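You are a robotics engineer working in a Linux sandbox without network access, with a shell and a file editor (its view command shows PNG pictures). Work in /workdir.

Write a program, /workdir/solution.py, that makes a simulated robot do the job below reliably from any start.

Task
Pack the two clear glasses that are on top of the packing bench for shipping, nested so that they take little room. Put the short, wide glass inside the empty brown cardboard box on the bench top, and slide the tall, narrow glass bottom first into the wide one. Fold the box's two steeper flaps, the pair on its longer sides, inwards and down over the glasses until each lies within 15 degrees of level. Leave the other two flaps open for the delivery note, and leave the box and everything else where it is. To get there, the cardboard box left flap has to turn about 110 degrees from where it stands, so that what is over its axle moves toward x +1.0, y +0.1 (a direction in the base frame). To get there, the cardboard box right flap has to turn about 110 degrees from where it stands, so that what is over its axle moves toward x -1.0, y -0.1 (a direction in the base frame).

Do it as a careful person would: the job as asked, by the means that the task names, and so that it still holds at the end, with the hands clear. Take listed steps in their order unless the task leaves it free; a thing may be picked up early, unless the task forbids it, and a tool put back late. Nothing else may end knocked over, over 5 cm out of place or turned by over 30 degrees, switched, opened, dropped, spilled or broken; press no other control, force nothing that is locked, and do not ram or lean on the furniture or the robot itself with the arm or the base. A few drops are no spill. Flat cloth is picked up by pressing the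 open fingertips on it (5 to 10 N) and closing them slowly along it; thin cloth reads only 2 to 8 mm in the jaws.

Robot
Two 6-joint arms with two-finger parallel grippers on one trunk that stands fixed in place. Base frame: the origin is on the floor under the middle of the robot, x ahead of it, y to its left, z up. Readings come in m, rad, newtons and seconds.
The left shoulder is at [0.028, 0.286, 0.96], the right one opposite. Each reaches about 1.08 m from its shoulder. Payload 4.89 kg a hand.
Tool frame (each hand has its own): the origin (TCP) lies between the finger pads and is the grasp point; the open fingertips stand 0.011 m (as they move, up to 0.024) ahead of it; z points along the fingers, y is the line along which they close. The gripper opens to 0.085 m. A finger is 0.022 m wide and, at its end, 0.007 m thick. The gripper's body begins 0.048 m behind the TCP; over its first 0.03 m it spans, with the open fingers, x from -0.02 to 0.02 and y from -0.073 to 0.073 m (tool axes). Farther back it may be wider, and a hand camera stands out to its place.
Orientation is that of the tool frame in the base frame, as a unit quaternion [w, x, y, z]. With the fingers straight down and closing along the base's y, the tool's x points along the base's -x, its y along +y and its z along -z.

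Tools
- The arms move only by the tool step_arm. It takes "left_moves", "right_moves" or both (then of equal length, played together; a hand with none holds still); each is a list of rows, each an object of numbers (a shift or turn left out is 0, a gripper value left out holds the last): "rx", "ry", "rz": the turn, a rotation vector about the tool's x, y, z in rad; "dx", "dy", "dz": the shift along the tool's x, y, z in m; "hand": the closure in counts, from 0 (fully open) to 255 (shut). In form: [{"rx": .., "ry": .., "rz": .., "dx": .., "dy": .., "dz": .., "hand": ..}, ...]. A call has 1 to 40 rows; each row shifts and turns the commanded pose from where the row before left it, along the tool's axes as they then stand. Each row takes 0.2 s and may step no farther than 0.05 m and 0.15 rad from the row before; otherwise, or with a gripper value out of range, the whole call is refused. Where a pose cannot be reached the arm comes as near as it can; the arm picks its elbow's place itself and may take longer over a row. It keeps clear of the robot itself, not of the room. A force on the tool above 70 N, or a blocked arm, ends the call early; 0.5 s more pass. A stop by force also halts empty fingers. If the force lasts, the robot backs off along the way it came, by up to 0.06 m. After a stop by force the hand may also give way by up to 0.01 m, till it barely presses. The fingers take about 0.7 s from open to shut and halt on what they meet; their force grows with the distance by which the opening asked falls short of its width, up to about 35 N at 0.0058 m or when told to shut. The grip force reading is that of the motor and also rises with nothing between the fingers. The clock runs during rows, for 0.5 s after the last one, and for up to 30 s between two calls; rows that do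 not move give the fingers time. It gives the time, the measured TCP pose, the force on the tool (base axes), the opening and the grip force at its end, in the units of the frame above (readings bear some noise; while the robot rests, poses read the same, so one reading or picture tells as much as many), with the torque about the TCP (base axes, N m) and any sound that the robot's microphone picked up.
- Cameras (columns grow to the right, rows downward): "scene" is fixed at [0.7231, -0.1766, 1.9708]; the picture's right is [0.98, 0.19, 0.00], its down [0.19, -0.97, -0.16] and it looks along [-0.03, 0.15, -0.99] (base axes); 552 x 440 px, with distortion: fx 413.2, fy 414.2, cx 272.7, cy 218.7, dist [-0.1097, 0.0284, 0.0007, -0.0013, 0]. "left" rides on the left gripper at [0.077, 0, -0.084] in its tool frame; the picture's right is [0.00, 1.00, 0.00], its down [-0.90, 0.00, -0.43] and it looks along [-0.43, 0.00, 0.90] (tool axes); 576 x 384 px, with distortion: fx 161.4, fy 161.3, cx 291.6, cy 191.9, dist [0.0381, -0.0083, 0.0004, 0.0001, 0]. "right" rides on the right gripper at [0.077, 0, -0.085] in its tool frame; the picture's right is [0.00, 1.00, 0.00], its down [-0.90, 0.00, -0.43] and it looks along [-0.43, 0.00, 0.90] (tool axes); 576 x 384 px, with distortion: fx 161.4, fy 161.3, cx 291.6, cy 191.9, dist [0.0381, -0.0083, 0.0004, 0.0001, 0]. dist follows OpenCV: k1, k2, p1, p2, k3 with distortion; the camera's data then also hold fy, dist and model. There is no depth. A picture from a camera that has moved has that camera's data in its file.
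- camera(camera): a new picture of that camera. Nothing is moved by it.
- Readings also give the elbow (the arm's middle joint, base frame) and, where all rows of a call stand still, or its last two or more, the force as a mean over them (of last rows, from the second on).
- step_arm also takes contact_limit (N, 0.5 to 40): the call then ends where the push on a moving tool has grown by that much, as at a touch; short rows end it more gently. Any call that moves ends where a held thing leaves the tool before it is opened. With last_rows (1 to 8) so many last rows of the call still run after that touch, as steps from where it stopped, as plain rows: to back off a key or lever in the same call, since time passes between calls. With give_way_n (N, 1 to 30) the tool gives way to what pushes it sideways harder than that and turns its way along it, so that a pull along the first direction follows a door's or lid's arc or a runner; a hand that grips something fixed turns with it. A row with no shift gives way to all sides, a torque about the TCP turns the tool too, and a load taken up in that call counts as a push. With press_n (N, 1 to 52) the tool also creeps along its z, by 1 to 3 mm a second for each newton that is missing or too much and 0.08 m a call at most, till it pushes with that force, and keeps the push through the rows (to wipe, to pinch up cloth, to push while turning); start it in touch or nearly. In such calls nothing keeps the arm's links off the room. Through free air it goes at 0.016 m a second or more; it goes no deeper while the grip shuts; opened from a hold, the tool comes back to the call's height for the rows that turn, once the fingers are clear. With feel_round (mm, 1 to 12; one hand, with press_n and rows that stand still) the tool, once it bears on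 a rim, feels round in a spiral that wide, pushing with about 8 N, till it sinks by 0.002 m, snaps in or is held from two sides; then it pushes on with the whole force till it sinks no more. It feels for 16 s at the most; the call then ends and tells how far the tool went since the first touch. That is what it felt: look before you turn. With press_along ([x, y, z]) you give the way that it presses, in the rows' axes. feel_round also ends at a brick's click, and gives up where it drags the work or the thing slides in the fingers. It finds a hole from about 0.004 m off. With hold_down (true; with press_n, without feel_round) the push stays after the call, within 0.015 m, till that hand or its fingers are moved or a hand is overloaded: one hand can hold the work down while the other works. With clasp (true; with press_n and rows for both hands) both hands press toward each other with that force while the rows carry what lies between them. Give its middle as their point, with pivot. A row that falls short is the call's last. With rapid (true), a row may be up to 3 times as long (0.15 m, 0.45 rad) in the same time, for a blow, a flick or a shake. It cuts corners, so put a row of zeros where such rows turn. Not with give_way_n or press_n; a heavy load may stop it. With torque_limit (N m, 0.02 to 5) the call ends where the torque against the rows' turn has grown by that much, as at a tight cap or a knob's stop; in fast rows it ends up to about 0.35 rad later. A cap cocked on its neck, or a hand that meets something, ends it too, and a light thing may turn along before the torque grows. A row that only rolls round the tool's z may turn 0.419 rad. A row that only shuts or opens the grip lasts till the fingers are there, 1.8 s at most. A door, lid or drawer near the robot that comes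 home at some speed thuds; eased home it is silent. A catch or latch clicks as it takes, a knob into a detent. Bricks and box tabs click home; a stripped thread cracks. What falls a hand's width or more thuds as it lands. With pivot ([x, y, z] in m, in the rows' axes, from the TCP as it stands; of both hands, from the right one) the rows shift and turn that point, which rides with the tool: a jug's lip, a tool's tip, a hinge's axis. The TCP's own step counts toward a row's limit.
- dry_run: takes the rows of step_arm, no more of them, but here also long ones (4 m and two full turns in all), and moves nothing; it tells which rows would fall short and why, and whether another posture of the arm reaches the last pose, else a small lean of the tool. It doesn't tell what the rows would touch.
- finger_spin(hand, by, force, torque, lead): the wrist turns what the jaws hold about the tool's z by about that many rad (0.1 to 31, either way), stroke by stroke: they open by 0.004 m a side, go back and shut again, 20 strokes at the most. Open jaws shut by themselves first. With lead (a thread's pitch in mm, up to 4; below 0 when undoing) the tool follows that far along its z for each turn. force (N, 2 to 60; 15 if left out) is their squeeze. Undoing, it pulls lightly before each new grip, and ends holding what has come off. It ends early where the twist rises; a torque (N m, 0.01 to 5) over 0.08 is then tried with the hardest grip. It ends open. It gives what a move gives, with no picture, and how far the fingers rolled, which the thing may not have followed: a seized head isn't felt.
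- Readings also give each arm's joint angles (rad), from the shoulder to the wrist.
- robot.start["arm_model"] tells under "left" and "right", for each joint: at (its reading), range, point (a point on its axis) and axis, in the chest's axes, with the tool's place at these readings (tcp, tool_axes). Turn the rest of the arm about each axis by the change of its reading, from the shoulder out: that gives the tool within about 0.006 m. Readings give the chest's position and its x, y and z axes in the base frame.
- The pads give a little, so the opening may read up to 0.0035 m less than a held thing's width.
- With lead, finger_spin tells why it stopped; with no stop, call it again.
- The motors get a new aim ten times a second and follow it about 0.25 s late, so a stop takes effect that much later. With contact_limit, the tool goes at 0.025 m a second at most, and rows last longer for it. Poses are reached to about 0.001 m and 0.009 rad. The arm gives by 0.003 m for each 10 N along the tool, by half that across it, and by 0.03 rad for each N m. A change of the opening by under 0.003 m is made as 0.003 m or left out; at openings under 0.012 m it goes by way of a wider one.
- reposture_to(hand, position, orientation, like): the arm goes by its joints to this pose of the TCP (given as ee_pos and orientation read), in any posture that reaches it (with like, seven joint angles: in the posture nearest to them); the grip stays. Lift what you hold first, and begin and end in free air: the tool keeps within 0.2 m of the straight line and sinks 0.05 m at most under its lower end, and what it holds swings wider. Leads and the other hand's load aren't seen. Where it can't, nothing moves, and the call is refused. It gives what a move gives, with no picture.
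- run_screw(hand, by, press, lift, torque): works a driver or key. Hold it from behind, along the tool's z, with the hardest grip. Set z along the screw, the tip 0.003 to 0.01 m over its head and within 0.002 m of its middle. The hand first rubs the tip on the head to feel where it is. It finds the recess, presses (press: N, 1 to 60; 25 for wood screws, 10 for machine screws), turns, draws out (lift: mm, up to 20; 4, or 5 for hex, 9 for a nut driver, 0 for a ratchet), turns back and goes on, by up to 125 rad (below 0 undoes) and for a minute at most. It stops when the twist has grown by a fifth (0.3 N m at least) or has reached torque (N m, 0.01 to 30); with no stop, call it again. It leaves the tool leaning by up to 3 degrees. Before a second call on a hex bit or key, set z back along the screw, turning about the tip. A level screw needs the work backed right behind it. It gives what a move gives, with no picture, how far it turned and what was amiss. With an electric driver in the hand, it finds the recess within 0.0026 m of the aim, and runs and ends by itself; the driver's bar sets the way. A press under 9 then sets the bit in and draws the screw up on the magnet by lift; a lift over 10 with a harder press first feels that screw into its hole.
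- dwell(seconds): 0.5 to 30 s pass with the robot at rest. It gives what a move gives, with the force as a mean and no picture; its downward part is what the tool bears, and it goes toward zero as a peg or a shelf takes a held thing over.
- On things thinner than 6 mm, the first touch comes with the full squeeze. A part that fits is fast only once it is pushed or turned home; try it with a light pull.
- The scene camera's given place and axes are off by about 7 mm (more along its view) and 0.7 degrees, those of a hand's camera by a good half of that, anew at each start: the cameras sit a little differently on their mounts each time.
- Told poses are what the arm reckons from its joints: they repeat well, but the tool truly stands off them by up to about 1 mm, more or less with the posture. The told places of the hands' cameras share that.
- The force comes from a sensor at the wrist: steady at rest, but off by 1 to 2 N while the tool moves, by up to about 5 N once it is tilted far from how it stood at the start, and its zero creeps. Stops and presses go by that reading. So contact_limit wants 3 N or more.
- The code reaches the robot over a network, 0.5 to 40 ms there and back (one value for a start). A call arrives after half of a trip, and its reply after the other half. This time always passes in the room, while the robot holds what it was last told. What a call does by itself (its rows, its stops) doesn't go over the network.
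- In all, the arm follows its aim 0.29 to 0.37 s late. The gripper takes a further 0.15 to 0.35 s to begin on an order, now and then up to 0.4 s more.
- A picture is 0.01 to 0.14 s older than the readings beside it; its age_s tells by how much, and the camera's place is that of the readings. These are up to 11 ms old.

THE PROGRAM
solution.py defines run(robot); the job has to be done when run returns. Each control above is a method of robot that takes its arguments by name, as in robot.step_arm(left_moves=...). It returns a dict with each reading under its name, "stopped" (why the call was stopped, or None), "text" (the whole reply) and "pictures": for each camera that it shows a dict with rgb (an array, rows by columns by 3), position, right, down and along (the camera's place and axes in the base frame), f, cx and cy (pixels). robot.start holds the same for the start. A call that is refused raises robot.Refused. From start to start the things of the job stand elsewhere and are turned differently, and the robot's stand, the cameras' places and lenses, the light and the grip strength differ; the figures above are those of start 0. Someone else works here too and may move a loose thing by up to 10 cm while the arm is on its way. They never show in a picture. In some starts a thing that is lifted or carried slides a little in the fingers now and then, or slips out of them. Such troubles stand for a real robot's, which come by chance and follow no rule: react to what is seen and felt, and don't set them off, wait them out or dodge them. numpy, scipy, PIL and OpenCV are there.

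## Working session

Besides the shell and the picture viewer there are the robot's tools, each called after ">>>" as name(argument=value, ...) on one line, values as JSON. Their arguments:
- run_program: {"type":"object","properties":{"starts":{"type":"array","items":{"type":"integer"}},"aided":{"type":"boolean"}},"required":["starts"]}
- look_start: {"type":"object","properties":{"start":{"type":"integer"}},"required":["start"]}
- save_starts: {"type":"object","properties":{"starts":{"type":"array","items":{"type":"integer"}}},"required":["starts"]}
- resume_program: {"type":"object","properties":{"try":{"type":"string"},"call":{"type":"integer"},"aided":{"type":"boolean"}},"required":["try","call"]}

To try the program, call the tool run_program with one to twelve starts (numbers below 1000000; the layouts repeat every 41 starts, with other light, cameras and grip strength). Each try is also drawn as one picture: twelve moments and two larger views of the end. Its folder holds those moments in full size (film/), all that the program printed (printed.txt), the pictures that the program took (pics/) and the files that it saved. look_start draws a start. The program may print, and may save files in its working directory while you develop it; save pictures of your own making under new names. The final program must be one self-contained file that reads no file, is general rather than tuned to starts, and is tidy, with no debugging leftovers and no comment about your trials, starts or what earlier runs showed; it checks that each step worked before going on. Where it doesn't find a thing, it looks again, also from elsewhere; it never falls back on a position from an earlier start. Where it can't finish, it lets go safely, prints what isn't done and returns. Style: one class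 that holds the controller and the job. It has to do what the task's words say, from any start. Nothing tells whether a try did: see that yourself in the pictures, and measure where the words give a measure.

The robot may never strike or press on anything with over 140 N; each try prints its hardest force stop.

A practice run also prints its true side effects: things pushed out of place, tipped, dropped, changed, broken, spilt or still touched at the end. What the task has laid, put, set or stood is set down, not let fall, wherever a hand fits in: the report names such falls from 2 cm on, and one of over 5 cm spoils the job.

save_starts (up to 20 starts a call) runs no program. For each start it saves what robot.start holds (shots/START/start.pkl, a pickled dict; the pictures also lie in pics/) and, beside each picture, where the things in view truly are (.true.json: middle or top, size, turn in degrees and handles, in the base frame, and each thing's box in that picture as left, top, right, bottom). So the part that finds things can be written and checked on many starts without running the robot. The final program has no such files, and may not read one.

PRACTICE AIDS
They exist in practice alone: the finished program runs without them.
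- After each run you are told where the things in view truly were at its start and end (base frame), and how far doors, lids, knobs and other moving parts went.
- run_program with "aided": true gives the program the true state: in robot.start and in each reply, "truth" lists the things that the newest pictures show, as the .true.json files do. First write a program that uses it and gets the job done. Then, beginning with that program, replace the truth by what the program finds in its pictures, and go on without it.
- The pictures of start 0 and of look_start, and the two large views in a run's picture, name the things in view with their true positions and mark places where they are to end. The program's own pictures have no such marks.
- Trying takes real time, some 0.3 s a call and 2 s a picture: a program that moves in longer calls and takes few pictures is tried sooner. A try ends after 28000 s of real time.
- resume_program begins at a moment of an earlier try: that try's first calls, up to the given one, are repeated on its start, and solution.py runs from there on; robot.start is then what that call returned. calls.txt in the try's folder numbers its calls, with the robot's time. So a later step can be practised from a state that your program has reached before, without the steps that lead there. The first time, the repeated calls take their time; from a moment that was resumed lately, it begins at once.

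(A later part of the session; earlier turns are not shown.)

View /workdir/view/m0.png

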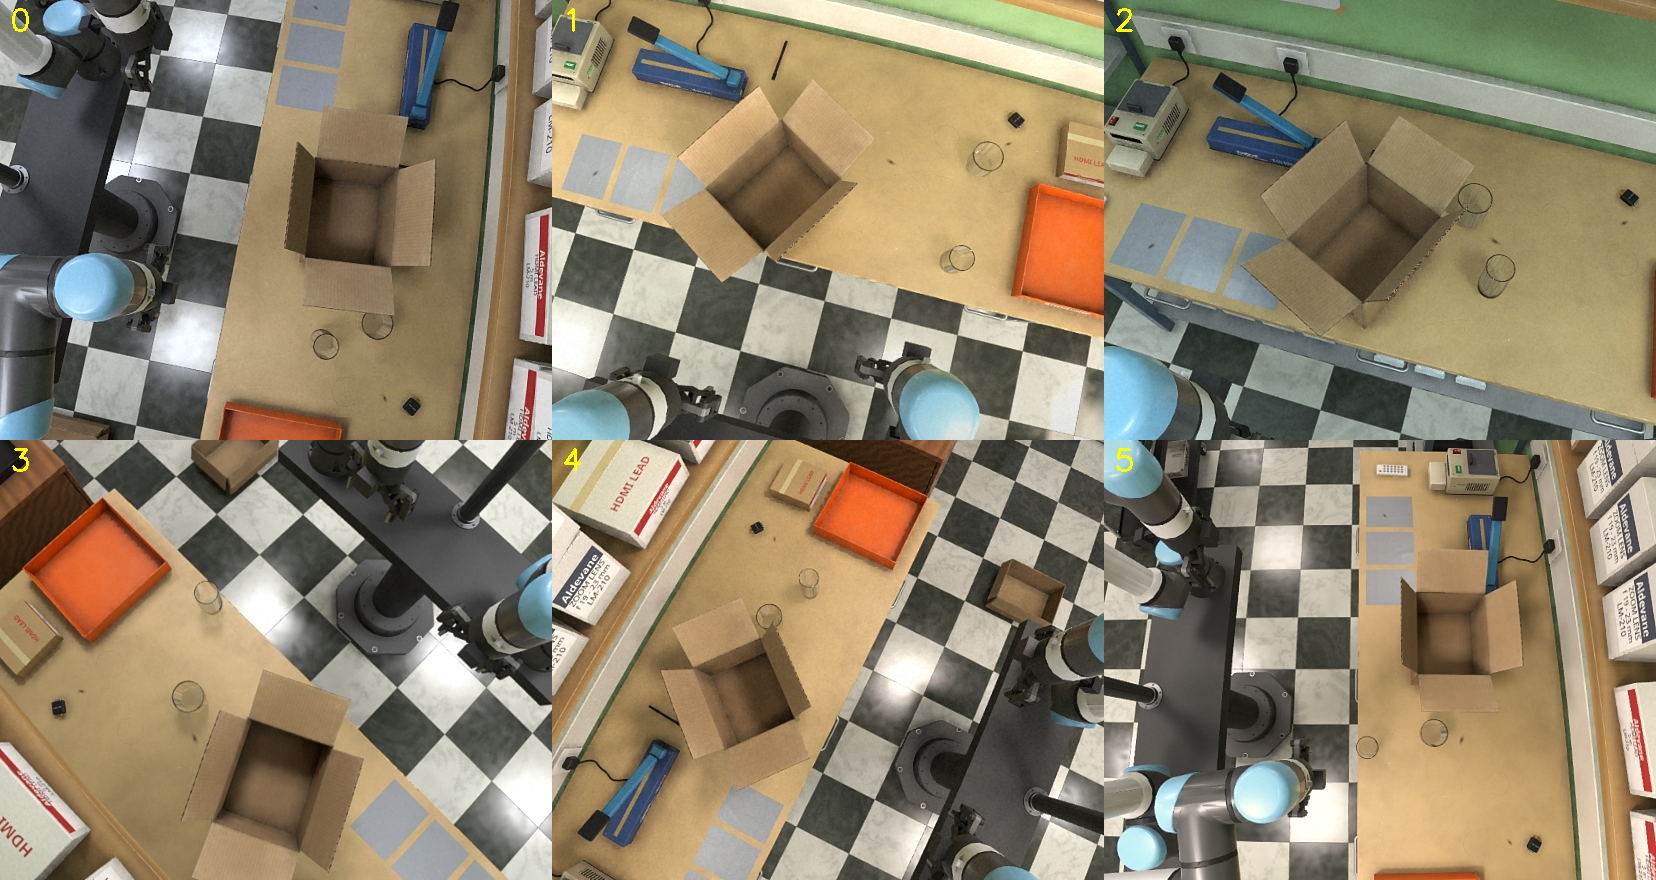

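View /workdir/view/m1.png

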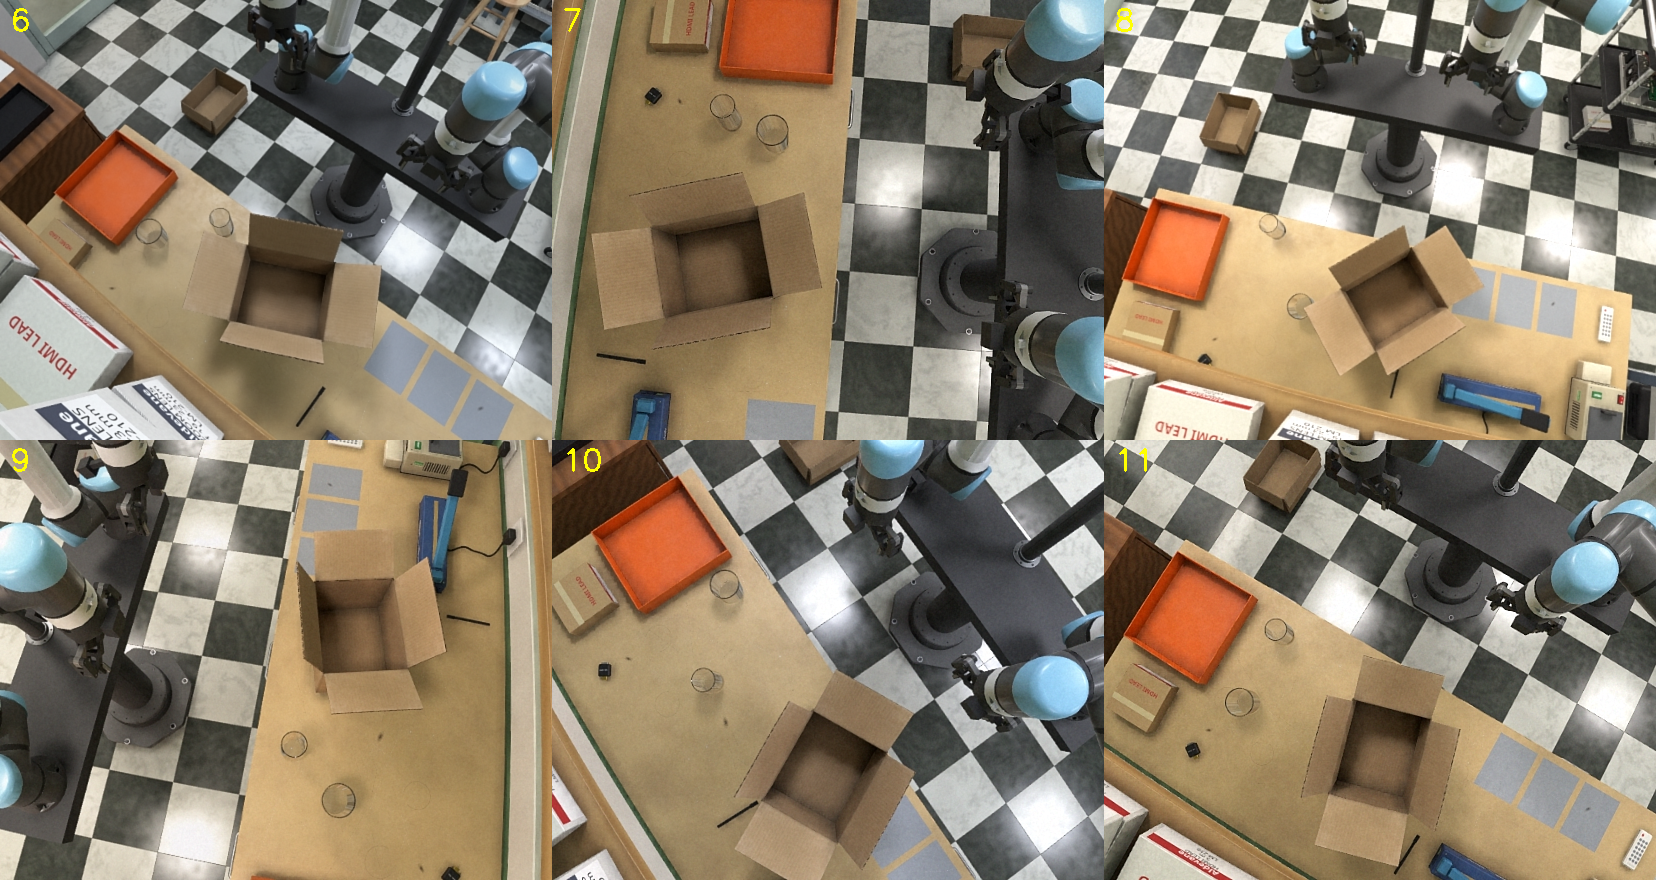

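View /workdir/view/m2.png

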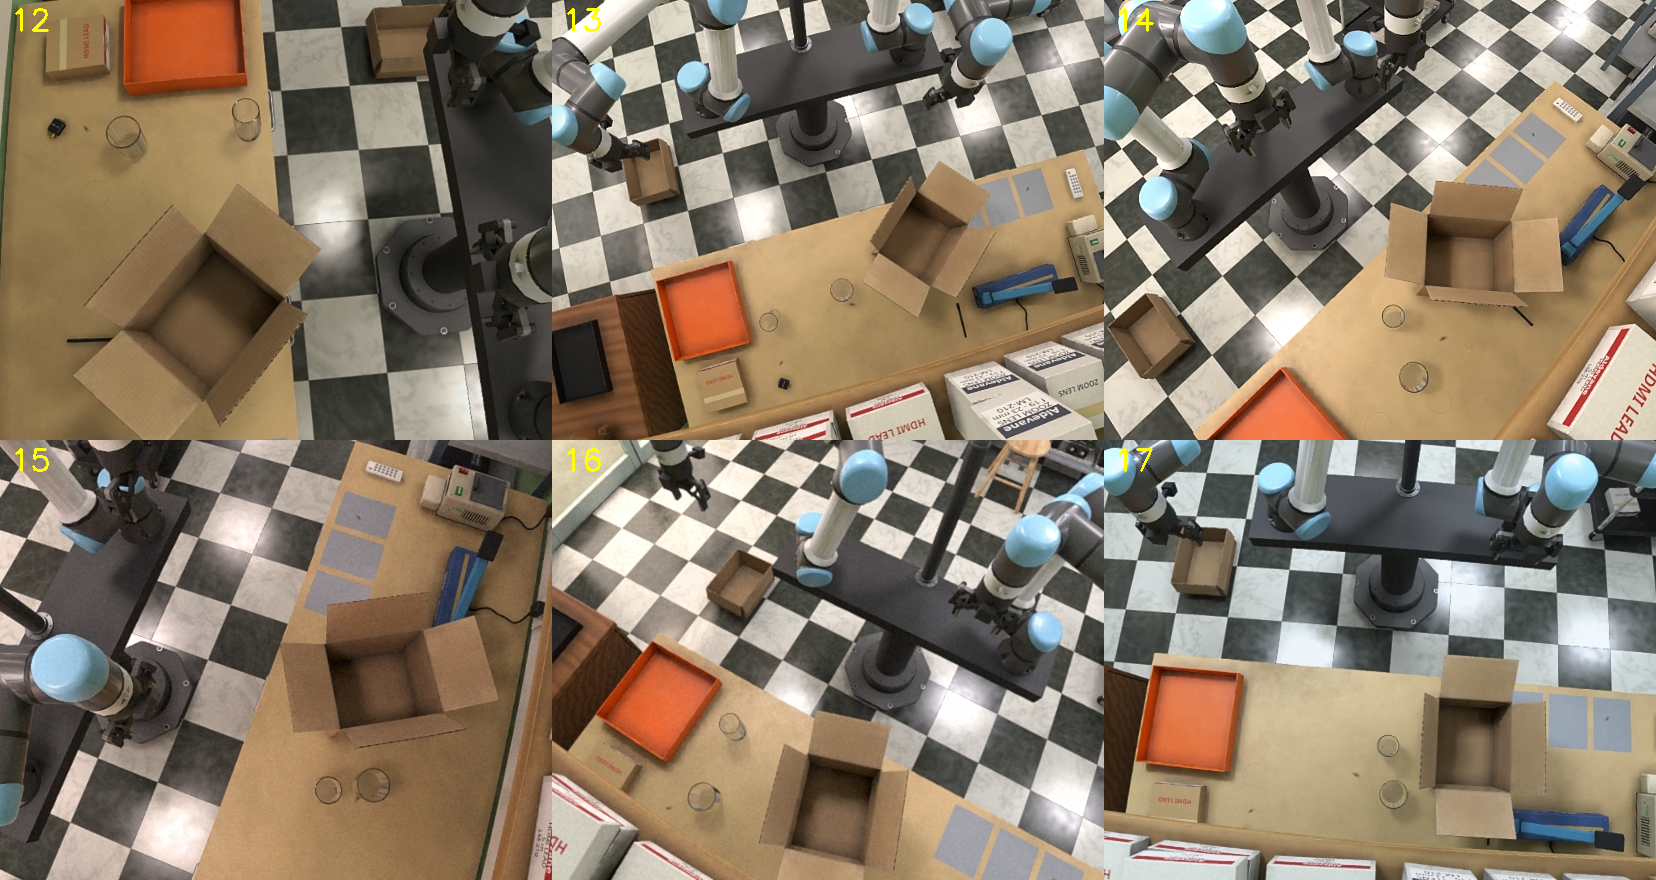

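View /workdir/view/m3.png

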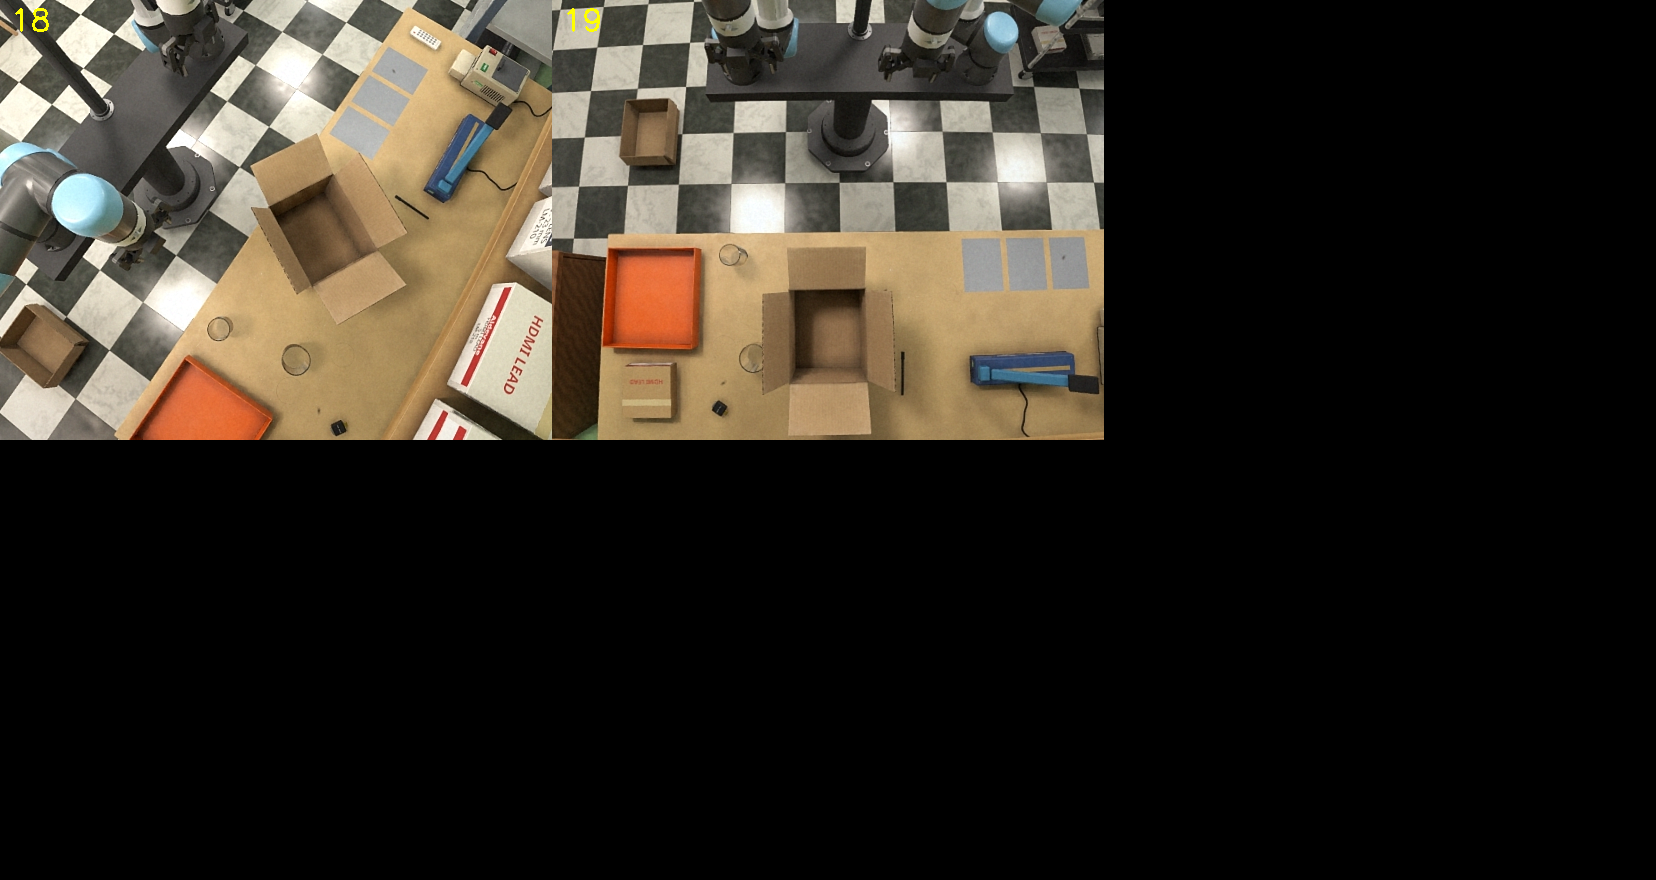

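```bash
cd /workdir && python3 -c "
import pickle,cv2,numpy as np
ims=[]
for s in range(20):
    d=pickle.load(open(f'shots/{s}/start.pkl','rb'))
    for c in ['left','right']:
        p=d['pictures'][c]
        if s<4: print(s,c,p['f'],p['fy'],p['cx'],p['cy'],p['dist'],d[c+'_finger_gap'])
    p=d['pictures']['scene']; print(s,p['f'],p['cx'],p['cy'],p['dist'],p['along'])
    ims.append(d['pictures']['right']['rgb'][:,:,::-1].copy())
g=[ims[i] for i in (1,5,13,16,17,19)]
cv2.imwrite('view/h.png',np.vstack([np.hstack(g[:3]),np.hstack(g[3:])]))
for s in (0,1,13):
    d=pickle.load(open(f'shots/{s}/start.pkl','rb'))
    for h in ('left','right'):
        m=d['arm_model'][h]
        P=np.array(m['point']);A=np.array(m['axis'])
        print(h,m['at'],m['range'][0],np.linalg.norm(np.diff(np.vstack([P,m['tcp']]),axis=0),axis=1).round(4))
"
```

```text
0 left 161.4 161.3 291.6 191.9 [ 0.0381 -0.0083  0.0004  0.0001  0.    ] 0.0853
0 right 161.4 161.3 291.6 191.9 [ 0.0381 -0.0083  0.0004  0.0001  0.    ] 0.0853
0 413.2 272.7 218.7 [-0.1097  0.0284  0.0007 -0.0013  0.    ] [-0.0296  0.1537 -0.9877]
1 left 161.4 161.3 291.6 191.9 [ 0.0381 -0.0083  0.0004  0.0001  0.    ] 0.0853
1 right 161.4 161.3 291.6 191.9 [ 0.0381 -0.0083  0.0004  0.0001  0.    ] 0.0853
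1 450.0 272.7 218.7 [-0.1097  0.0284  0.0007 -0.0013  0.    ] [ 0.1847  0.0467 -0.9817]
2 left 161.4 161.3 291.6 191.9 [ 0.0381 -0.0083  0.0004  0.0001  0.    ] 0.0853
2 right 161.4 161.3 291.6 191.9 [ 0.0381 -0.0083  0.0004  0.0001  0.    ] 0.0853
2 499.9 272.7 218.7 [-0.1097  0.0284  0.0007 -0.0013  0.    ] [ 0.4511  0.1262 -0.8835]
3 left 161.4 161.3 291.6 191.9 [ 0.0381 -0.0083  0.0004  0.0001  0.    ] 0.0851
3 right 161.4 161.3 291.6 191.9 [ 0.0381 -0.0083  0.0004  0.0001  0.    ] 0.0851
3 444.7 272.7 218.7 [-0.1097  0.0284  0.0007 -0.0013  0.    ] [-0.1136 -0.1175 -0.9866]
4 377.8 272.7 218.7 [-0.1097  0.0284  0.0007 -0.0013  0.    ] [ 0.0861 -0.165  -0.9825]
5 366.8 272.7 218.7 [-0.1097  0.0284  0.0007 -0.0013  0.    ] [-7.000e-04  2.208e-01 -9.753e-01]
6 354.8 272.7 218.7 [-0.1097  0.0284  0.0007 -0.0013  0.    ] [-0.279  -0.2048 -0.9382]
7 450.7 272.7 218.7 [-0.1097  0.0284  0.0007 -0.0013  0.    ] [ 0.0085 -0.1168 -0.9931]
8 341.8 272.7 218.7 [-0.1097  0.0284  0.0007 -0.0013  0.    ] [-0.255  -0.0591 -0.9651]
9 425.7 272.7 218.7 [-0.1097  0.0284  0.0007 -0.0013  0.    ] [-0.0504  0.3039 -0.9514]
10 422.9 272.7 218.7 [-0.1097  0.0284  0.0007 -0.0013  0.    ] [-0.0563 -0.0841 -0.9949]
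11 388.4 272.7 218.7 [-0.1097  0.0284  0.0007 -0.0013  0.    ] [-0.1038 -0.0611 -0.9927]
12 502.3 272.7 218.7 [-0.1097  0.0284  0.0007 -0.0013  0.    ] [-0.0187 -0.2507 -0.9679]
13 347.6 272.7 218.7 [-0.1097  0.0284  0.0007 -0.0013  0.    ] [-0.1073  0.0304 -0.9938]
14 351.1 272.7 218.7 [-0.1097  0.0284  0.0007 -0.0013  0.    ] [-0.248   0.2451 -0.9373]
15 431.3 272.7 218.7 [-0.1097  0.0284  0.0007 -0.0013  0.    ] [-0.1022  0.2755 -0.9559]
16 392.8 272.7 218.7 [-0.1097  0.0284  0.0007 -0.0013  0.    ] [-0.3401 -0.1905 -0.9209]
17 412.0 272.7 218.7 [-0.1097  0.0284  0.0007 -0.0013  0.    ] [-0.2081 -0.016  -0.978 ]
18 365.7 272.7 218.7 [-0.1097  0.0284  0.0007 -0.0013  0.    ] [-0.1167  0.1797 -0.9768]
19 372.0 272.7 218.7 [-0.1097  0.0284  0.0007 -0.0013  0.    ] [-1.611e-01 -1.000e-04 -9.869e-01]
left [0.23806, -0.13107, 0.0, 1.37951, 1.24913, 1.56957, 0.23998] [-2.96706, 2.96706] [0.138  0.     0.4448 0.392  0.127  0.1415 0.142 ]
right [0.17418, 0.01536, 0.0, 1.38527, 1.40324, 1.57219, 0.17575] [-2.96706, 2.96706] [0.138  0.     0.4447 0.392  0.127  0.1414 0.1421]
left [0.37001, -0.19007, 0.0, 1.26903, 1.07861, 1.57149, 0.37071] [-2.96706, 2.96706] [0.138  0.     0.4448 0.392  0.127  0.1414 0.142 ]
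right [0.30543, -0.06754, 0.0, 1.36083, 1.29381, 1.5708, 0.30561] [-2.96706, 2.96706] [0.138  0.     0.4447 0.3921 0.127  0.1414 0.142 ]
left [-0.00401, -0.12741, 0.0, 1.4104, 1.28125, 1.56835, 0.00052] [-2.96706, 2.96706] [0.138  0.     0.4448 0.392  0.127  0.1414 0.1421]
right [-0.85259, -0.32568, 0.0, 1.67063, 1.34443, 1.5708, -0.85277] [-2.96706, 2.96706] [0.138  0.     0.4448 0.392  0.127  0.1414 0.142 ]
```

View /workdir/view/h.png

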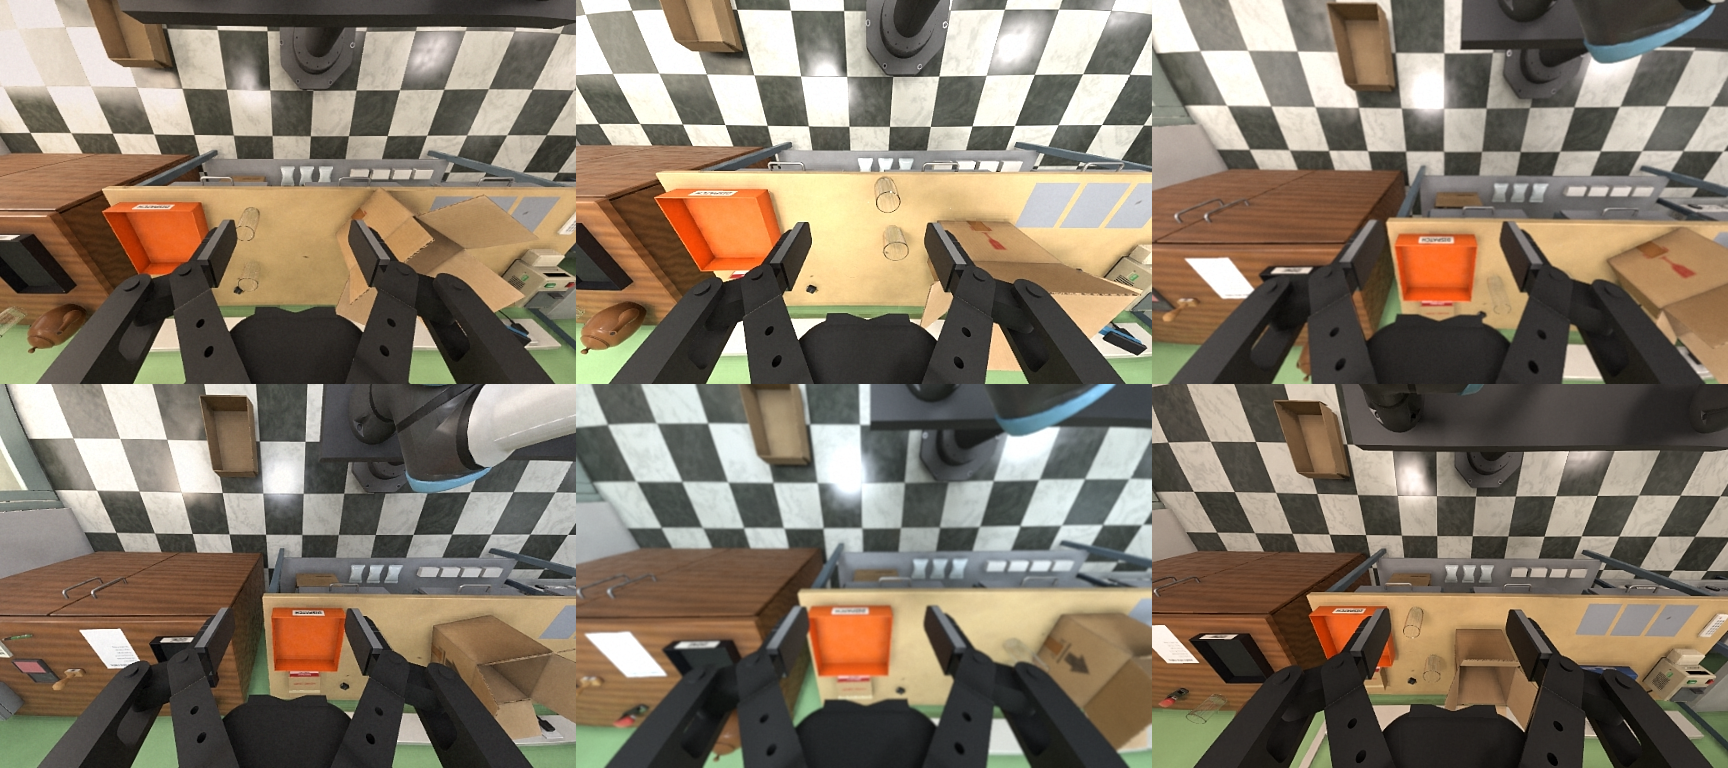

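```bash
cd /workdir && cat > chk.py <<'E'
import pickle,cv2,numpy as np
from scipy.spatial.transform import Rotation as Rot
crops=[]
for s in range(20):
    d=pickle.load(open(f'shots/{s}/start.pkl','rb'))
    for c in ['left','right']:
        p=d['pictures'][c]
        q=d[c+'_orientation'];R=Rot.from_quat(q[1:]+q[:1]).as_matrix()
        if s<8: print(s,c,(R.T@(p['position']-d[c+'_ee_pos'])).round(4),(R.T@p['along']).round(4),(R.T@p['right']).round(4))
    crops.append(cv2.resize(d['pictures']['right']['rgb'][205:305,170:410,::-1],None,fx=2,fy=2,interpolation=cv2.INTER_CUBIC))
for c in crops:
    for x in (235,349): cv2.line(c,((x-170)*2,0),((x-170)*2,30),(0,0,255),1)
    cv2.line(c,(0,30),(480,30),(0,255,0),1)
cv2.imwrite('view/h.png',np.vstack([np.hstack(crops[i:i+4]) for i in range(0,20,4)]))
E
python3 chk.py
```

```text
0 left [ 0.0775  0.0013 -0.0848] [-0.4318  0.      0.902 ] [-1.1e-03  1.0e+00 -7.0e-04]
0 right [ 0.0768  0.0003 -0.0855] [-0.4303 -0.001   0.9026] [-7.e-04  1.e+00  8.e-04]
1 left [ 0.0777 -0.0012 -0.0845] [-4.295e-01  6.000e-04  9.031e-01] [1.9e-03 1.0e+00 2.0e-04]
1 right [ 0.0772 -0.0008 -0.0852] [-4.304e-01 -6.000e-04  9.026e-01] [0.001 1.    0.001]
2 left [ 0.078   0.0007 -0.0846] [-4.302e-01 -8.000e-04  9.028e-01] [5.0e-04 1.0e+00 1.2e-03]
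2 right [ 0.0775  0.0003 -0.0854] [-0.43   -0.0014  0.9028] [0.     1.     0.0016]
3 left [ 0.0769  0.0011 -0.0847] [-4.307e-01 -2.000e-04  9.025e-01] [-2.e-04  1.e+00  2.e-04]
3 right [ 0.0768  0.0003 -0.0851] [-4.313e-01 -3.000e-04  9.023e-01] [-7.e-04  1.e+00  1.e-04]
4 left [ 0.0768 -0.0012 -0.0835] [-4.312e-01 -6.000e-04  9.022e-01] [4.e-04 1.e+00 8.e-04]
4 right [ 0.0774 -0.0004 -0.085 ] [-0.4311 -0.0014  0.9022] [-1.0e-04  1.0e+00  1.6e-03]
5 left [ 0.0778 -0.0005 -0.0844] [-4.310e-01 -1.000e-04  9.024e-01] [-1.3e-03  1.0e+00 -5.0e-04]
5 right [ 0.0776 -0.0006 -0.0854] [-0.4311  0.0011  0.9022] [-0.001   1.     -0.0017]
6 left [ 0.0759  0.0001 -0.0844] [-4.307e-01 -8.000e-04  9.025e-01] [6.0e-04 1.0e+00 1.1e-03]
6 right [ 0.0765 -0.     -0.0851] [-4.303e-01 -8.000e-04  9.027e-01] [0.0011 1.     0.0014]
7 left [ 0.0767  0.0005 -0.0843] [-0.4301  0.0011  0.9028] [ 2.0e-04  1.0e+00 -1.2e-03]
7 right [ 0.0764  0.0004 -0.0853] [-4.288e-01  4.000e-04  9.034e-01] [-5.e-04  1.e+00 -8.e-04]
```

View /workdir/view/h.png

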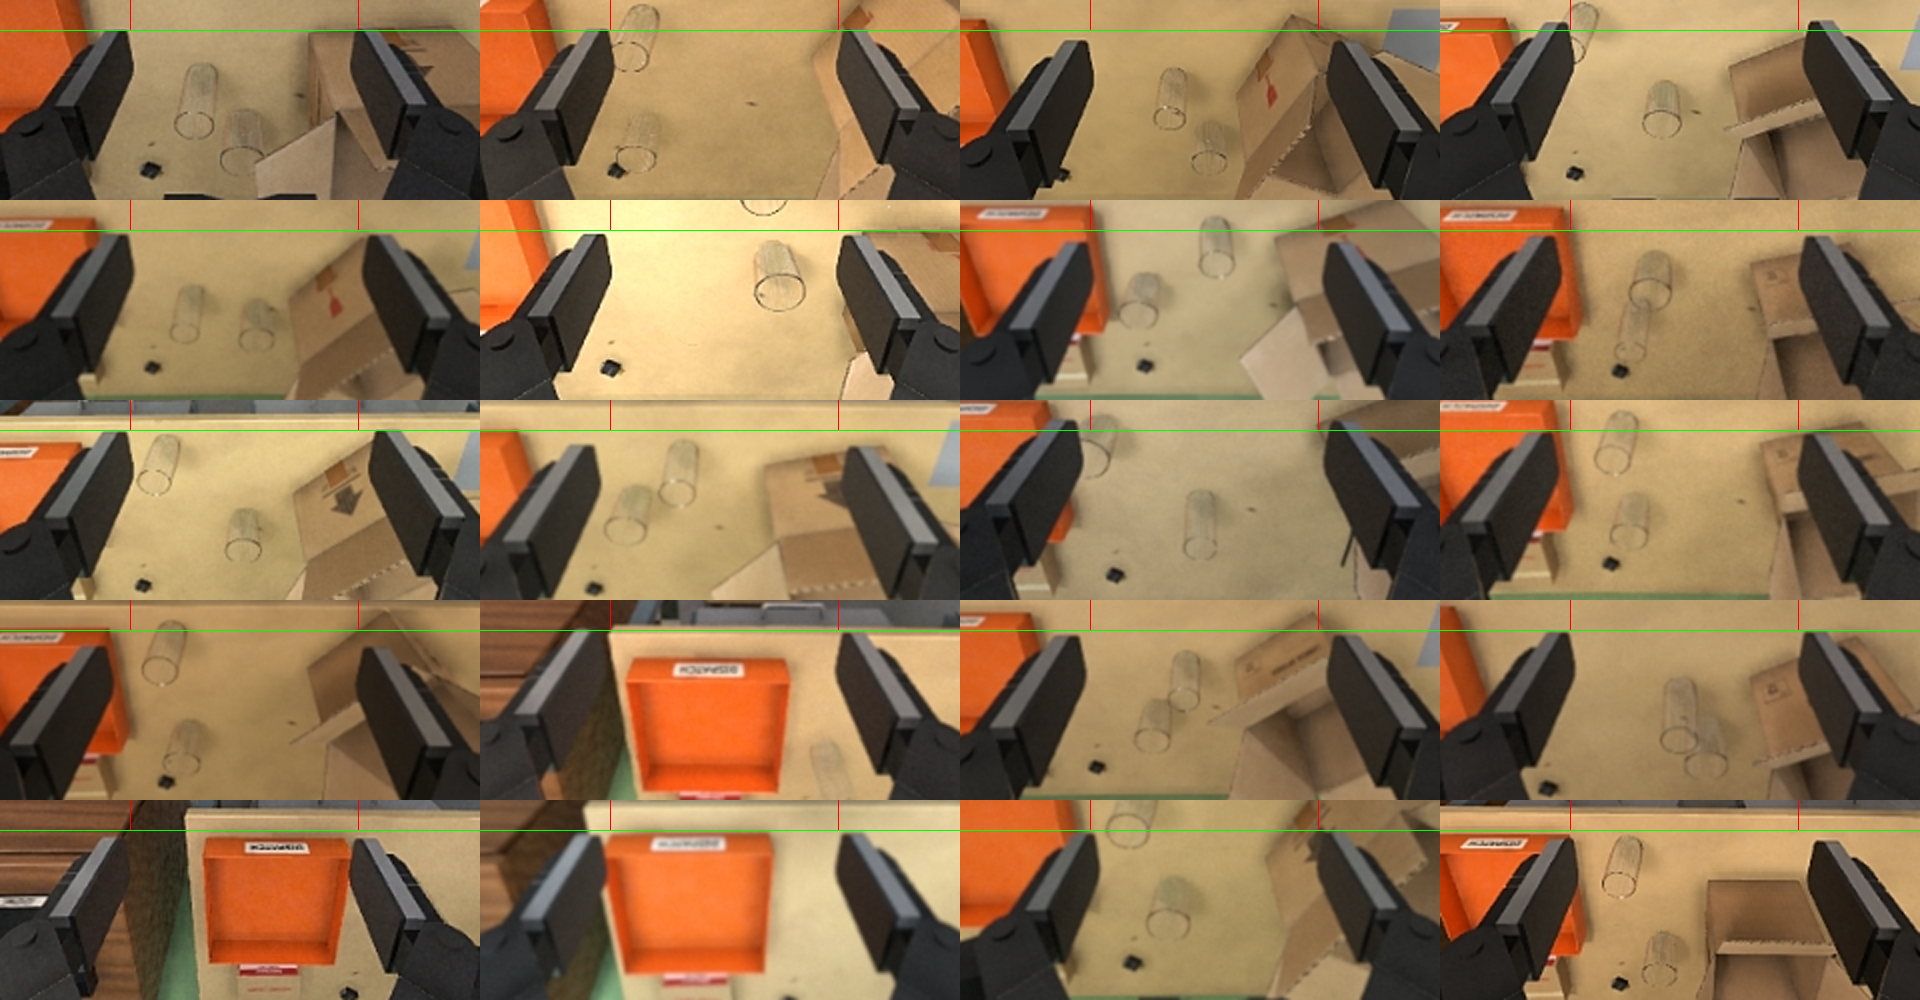

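```bash
mkdir -p /workdir/dev && cd /workdir/dev && cat > base.py <<'E'
import numpy as np, cv2, pickle, time, json
from scipy.spatial.transform import Rotation as Rot, Slerp
UP=np.array([0,0,1.])
def unit(v): return v/np.linalg.norm(v,axis=-1,keepdims=True)
def dot(a,b): return (a*b).sum(-1)
def ik(hand,p,R):
    m=np.array([1,-1. if hand=='left' else 1,1])
    p=np.asarray(p)*m; x=R[...,0]*m; z=R[...,2]*m
    b=np.array([.06,-.42,.96])
    c=p-.242*z-b
    rho=np.hypot(c[...,0],c[...,1])
    q1=np.arctan2(c[...,1],c[...,0])-np.arcsin(np.clip(.134/rho,-1,1))
    o=np.zeros_like(q1)
    r=np.stack([np.cos(q1),np.sin(q1),o],-1); l=np.stack([-np.sin(q1),np.cos(q1),o],-1)
    w=unit(np.cross(z,l))
    a=c-.1*w
    h,v=dot(a,r),a[...,2]
    d=np.hypot(h,v)
    q4=np.arccos(np.clip((d*d-.425**2-.392**2)/(2*.425*.392),-1,1))
    q2=np.arctan2(h,v)-np.arctan2(.392*np.sin(q4),.425+.392*np.cos(q4))
    psi=np.arctan2(-w[...,2],dot(w,r))
    q5=q2+q4-psi
    q6=np.arccos(dot(z,l))
    q7=np.arctan2(dot(x,np.cross(z,-w)),dot(x,-w))
    return np.stack([q1,q2,o,q4,q5,q6,q7],-1),.817-d
def tool(az,tilt,top=True):
    """fingers lean toward azimuth az by tilt; camera on far side if top"""
    z=np.array([np.sin(tilt)*np.cos(az),np.sin(tilt)*np.sin(az),-np.cos(tilt)])
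    x=np.array([np.cos(tilt)*np.cos(az),np.cos(tilt)*np.sin(az),np.sin(tilt)])*(1 if top else -1)
    return np.stack([x,np.cross(z,x),z],-1)
def pose(s,h):
    q=s[h+'_orientation']; return np.array(s[h+'_ee_pos']),Rot.from_quat(list(q[1:])+[q[0]]).as_matrix()
def project(cam,P):
    P=np.asarray(P,float)-cam['position']
    z=P@cam['along']; x=P@cam['right']/z; y=P@cam['down']/z
    k1,k2,p1,p2,k3=cam['dist']; r2=x*x+y*y; g=1+k1*r2+k2*r2*r2
    return np.stack([cam['f']*(x*g+2*p1*x*y+p2*(r2+2*x*x))+cam['cx'],cam['fy']*(y*g+p1*(r2+2*y*y)+2*p2*x*y)+cam['cy']],-1)
def rays(cam,uv):
    K=np.array([[cam['f'],0,cam['cx']],[0,cam['fy'],cam['cy']],[0,0,1]])
    n=cv2.undistortPointsIter(np.asarray(uv,float).reshape(-1,1,2),K,np.array(cam['dist']),None,None,(3,50,1e-9)).reshape(-1,2)
    return n[:,:1]*cam['right']+n[:,1:]*cam['down']+cam['along']
def hit(cam,uv,z):
    d=rays(cam,uv); return cam['position']+d*((z-cam['position'][2])/d[:,2:])
class C:
    def __init__(s,robot): s.r=robot; s.s=robot.start; s.n=0
    def pose(s,h): return pose(s.s,h)
    def path(s,h,poses,step=.04,turn=.12,hand=None,**kw):
        p,R=s.pose(h); rows=[]
        for P,Q in poses:
            P=np.array(P,float)
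            rv=Rot.from_matrix(R.T@Q).as_rotvec()
            n=max(1,int(np.ceil(max(np.linalg.norm(P-p)/step,np.linalg.norm(rv)/turn))))
            dp=(P-p)/n
            for i in range(n):
                d=R.T@dp; r=dict(zip(('dx','dy','dz','rx','ry','rz'),map(float,list(d)+list(rv/n))))
                if hand is not None: r['hand']=hand
                rows.append(r); R=R@Rot.from_rotvec(rv/n).as_matrix()
            p=P
        for i in range(0,len(rows),40):
            s.s=s.r.step_arm(**{h+'_moves':rows[i:i+40]},**kw)
            if s.s['stopped']: print('STOP',s.s['stopped']); break
        p2,R2=s.pose(h)
        print(h,'t',s.s['t'],'err',((p2-p)*1000).round(1),Rot.from_matrix(R2@R.T).as_rotvec().round(4),'F',s.s[h+'_ft_force'],'q',s.s[h+'_joint angles'],'pics',list(s.s.get('pictures',{})))
        return s.s
    def grip(s,h,v):
        s.s=s.r.step_arm(**{h+'_moves':[{'hand':v}]}); print('grip',s.s[h+'_finger_gap'],s.s[h+'_gripper_force'],s.s['t']); return s.s
    def snap(s,cam,tag=''):
        o=s.r.camera(camera=cam); pic=o['pictures'][cam]
        pickle.dump({'pic':pic,'state':{k:v for k,v in s.s.items() if k!='pictures'},'truth':o.get('truth')},open(f'snap{s.n:02d}_{cam}{tag}.pkl','wb')); s.n+=1
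        return o
E
cat > t1.py <<'E'
from base import *
for s in (0,1,13,16):
    d=pickle.load(open(f'../shots/{s}/start.pkl','rb'))
    for h in ('left','right'):
        print(ik(h,*pose(d,h))[0].round(3),d[h+'_joint angles'])
# box overlay
def boxpts(t,L=.123,L2=.12):
    c=np.array(t['centre']);y=np.radians(t['yaw']);ex=np.array([np.cos(y),np.sin(y),0]);ey=np.array([-np.sin(y),np.cos(y),0])
    c[2]=0;Q=[]
    for sg in (-1,1):
        a=np.radians(25);p=c+sg*.102*ex+.992*UP;tip=p+L*(sg*np.sin(a)*ex+np.cos(a)*UP)
        Q.append([p-.12*ey,tip-.12*ey,tip+.12*ey,p+.12*ey])
        a=np.radians(60);p=c+sg*.122*ey+.997*UP;tip=p+L2*(sg*np.sin(a)*ey+np.cos(a)*UP)
        Q.append([p-.1*ex,tip-.1*ex,tip+.1*ex,p+.1*ex])
    return np.array(Q)
out=[]
for s in (1,2,7,12,15,9):
    d=pickle.load(open(f'../shots/{s}/start.pkl','rb'));cam=d['pictures']['scene']
    t=[t for t in json.load(open(f'../shots/{s}/pics/000_scene.true.json'))['things'] if t['name']=='cardboard box'][0]
    im=cv2.resize(cam['rgb'][:,:,::-1],None,fx=2.5,fy=2.5,interpolation=cv2.INTER_CUBIC)
    for q in boxpts(t):
        for u in project(cam,q): cv2.circle(im,tuple(((u+.5)*2.5).astype(int)),2,(0,0,255),-1)
    c=(project(cam,np.array(t['centre'])+[0,0,.13])*2.5).astype(int)
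    im=cv2.copyMakeBorder(im,300,300,300,300,0)
    out.append(im[c[1]:c[1]+600,c[0]:c[0]+600])
cv2.imwrite('../view/h.png',np.vstack([np.hstack(out[:3]),np.hstack(out[3:])]))
E
python3 t1.py
```

```text
[ 0.238 -0.131  0.     1.38   1.249  1.569  0.24 ] [0.237, -0.131, 0.0, 1.379, 1.25, 1.569, 0.241]
[0.174 0.015 0.    1.387 1.405 1.571 0.176] [0.175, 0.016, 0.0, 1.386, 1.403, 1.573, 0.176]
[ 0.369 -0.19   0.     1.269  1.079  1.571  0.369] [0.37, -0.19, 0.0, 1.269, 1.079, 1.571, 0.37]
[ 0.306 -0.067  0.     1.36   1.293  1.571  0.306] [0.305, -0.068, 0.0, 1.361, 1.293, 1.571, 0.305]
[-0.004 -0.127  0.     1.41   1.281  1.569  0.002] [-0.003, -0.127, 0.0, 1.41, 1.281, 1.569, 0.0]
[-0.853 -0.326  0.     1.67   1.345  1.571 -0.853] [-0.852, -0.326, 0.0, 1.67, 1.344, 1.571, -0.853]
[ 0.35  -0.234  0.     1.356  1.122  1.571  0.35 ] [0.349, -0.234, 0.0, 1.354, 1.121, 1.571, 0.349]
[-1.024 -0.315  0.     1.506  1.193  1.567 -1.024] [-1.025, -0.314, 0.0, 1.504, 1.192, 1.569, -1.023]
```

View /workdir/view/h.png

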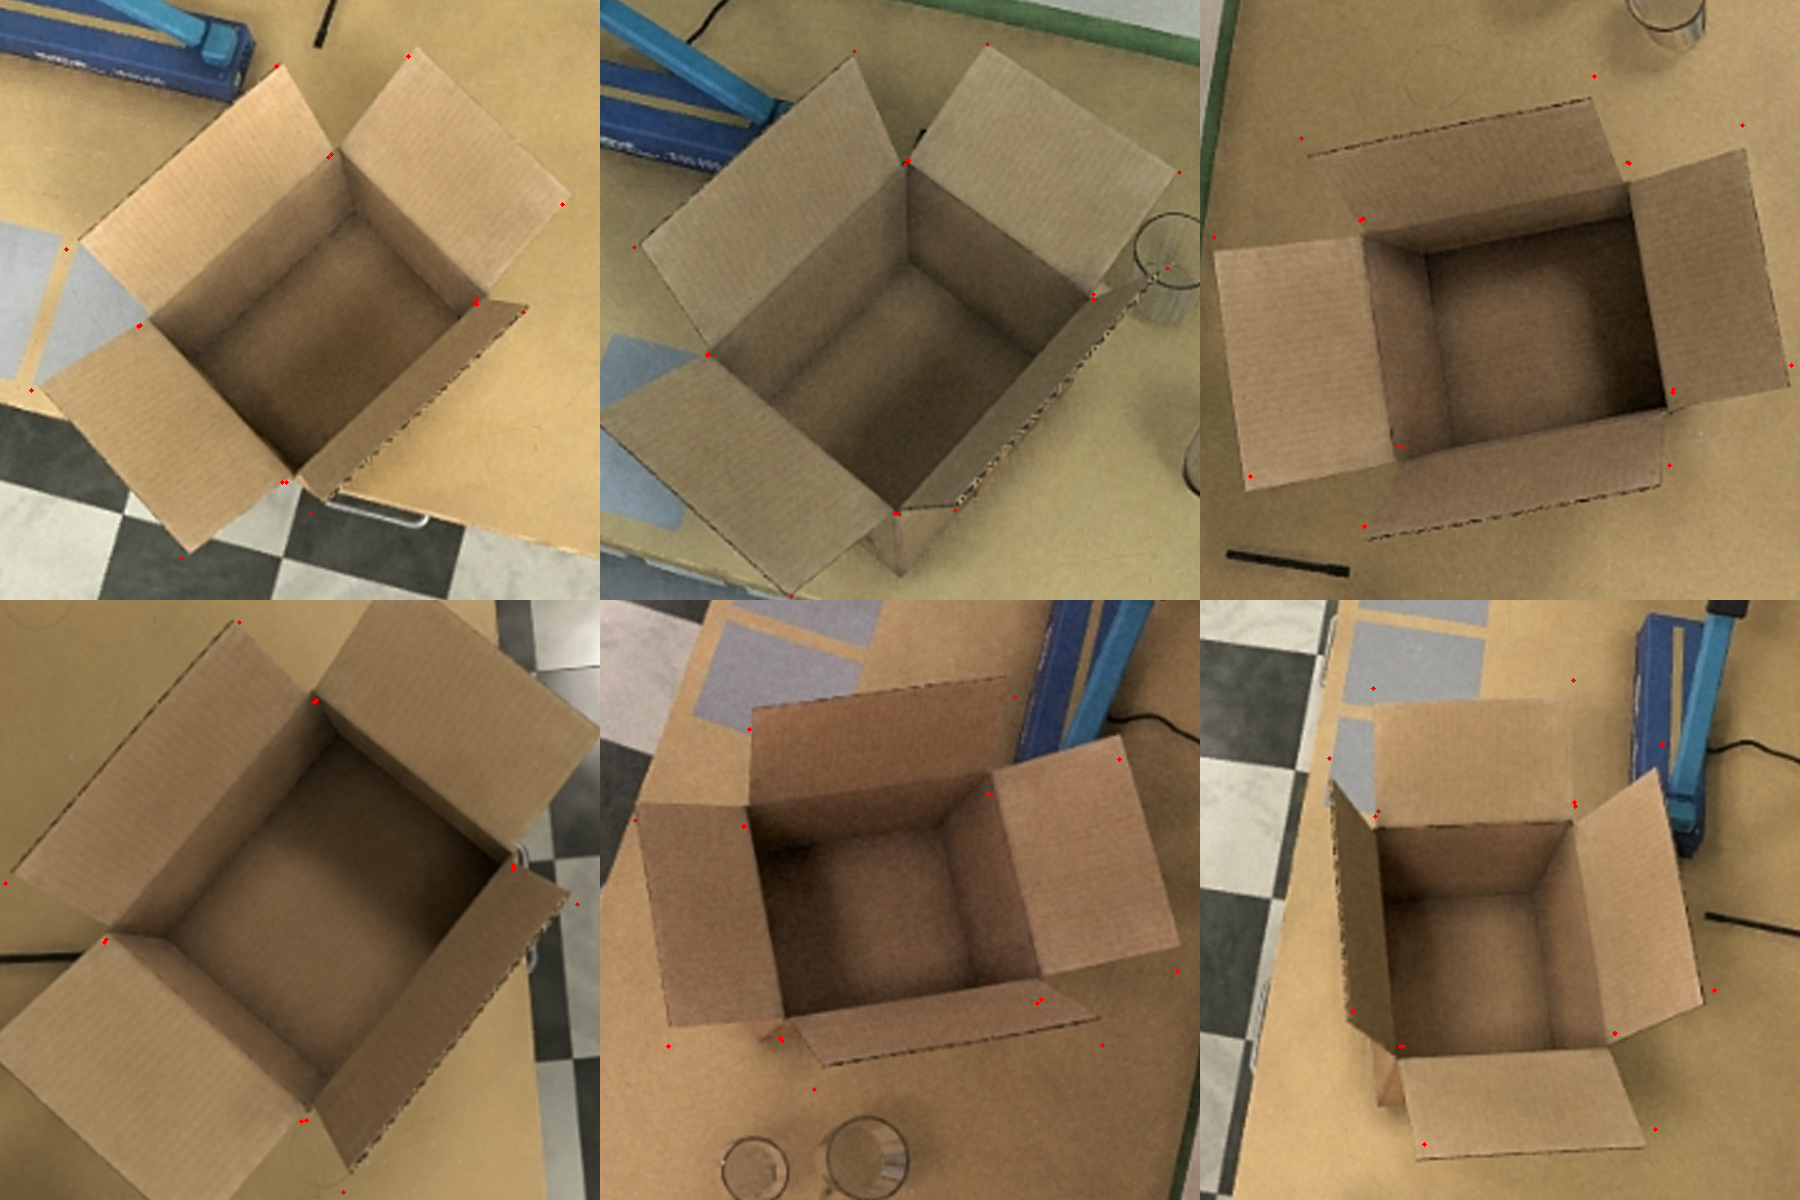

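```bash
cd /workdir/dev && cat > e1.py <<'E'
def run(robot):
    c=C(robot); D=np.radians
    h='right'
    p,R=c.pose(h)
    # turn the camera to the far side through the joint's allowed way
    seq=[]
    for a in (-50,-100,-150):
        Rz=Rot.from_rotvec([0,0,D(a)]).as_matrix()
        seq.append(([.55,-.35,1.2],Rz@tool(0,0,False)))
    for P,Q in seq: print(ik(h,P,Q))
    o=c.path(h,seq); print(o['text']); print(o.keys())
    c.snap(h)
    for P,az,t in (([.6,-.45,1.15],30,85),([.7,-.42,1.05],30,30),([.80,-.324,1.02],30,30),([.85,-.295,.97],30,30),([.90,-.30,1.0],45,35),([.945,-.26,.96],45,35),([.86,-.36,1.0],45,35),([.6,-.45,1.15],30,30)):
        Q=tool(D(az),D(t)); print(ik(h,P,Q))
        c.path(h,[(P,Q)]); c.snap(h)
    o=c.snap('scene'); print(o['text']); print(o.keys())
    # near flap with the left hand
    h='left'; c.grip(h,255)
    piv=np.array([.777,.037,.992]); out=np.array([-np.cos(D(4)),-np.sin(D(4)),0])
    Q=tool(D(0),D(35),False)
    def at(a,r=.085,gap=0):
        return piv+r*(np.sin(D(a))*out+np.cos(D(a))*UP)+(0.022+gap)*(np.cos(D(a))*out-np.sin(D(a))*UP)+[0,.03,0]
    c.path(h,[(at(25,gap=.04)+[0,0,.1],Q),(at(25,gap=.03),Q)])
    for a in (25,15,0,-15,-30,-45,-60,-70,-80,-85):
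        print(a,ik(h,at(a),Q)[1]); o=c.path(h,[(at(a),Q)],step=.01)
        print([(t['name'],t.get('now'),t['centre']) for t in o.get('truth',[]) if 'left flap' in t['name'] or t['name']=='cardboard box'])
    c.snap('scene')
    c.path(h,[(at(-85)+[-.1,0,.2],Q),([.45,.3,1.25],Q)])
    for i in range(3):
        o=c.snap('scene'); print([(t['name'],t.get('now'),t['centre']) for t in o.get('truth',[])]); robot.dwell(seconds=5)
E
cat base.py e1.py > ../solution.py
```

```text
(no output)
```

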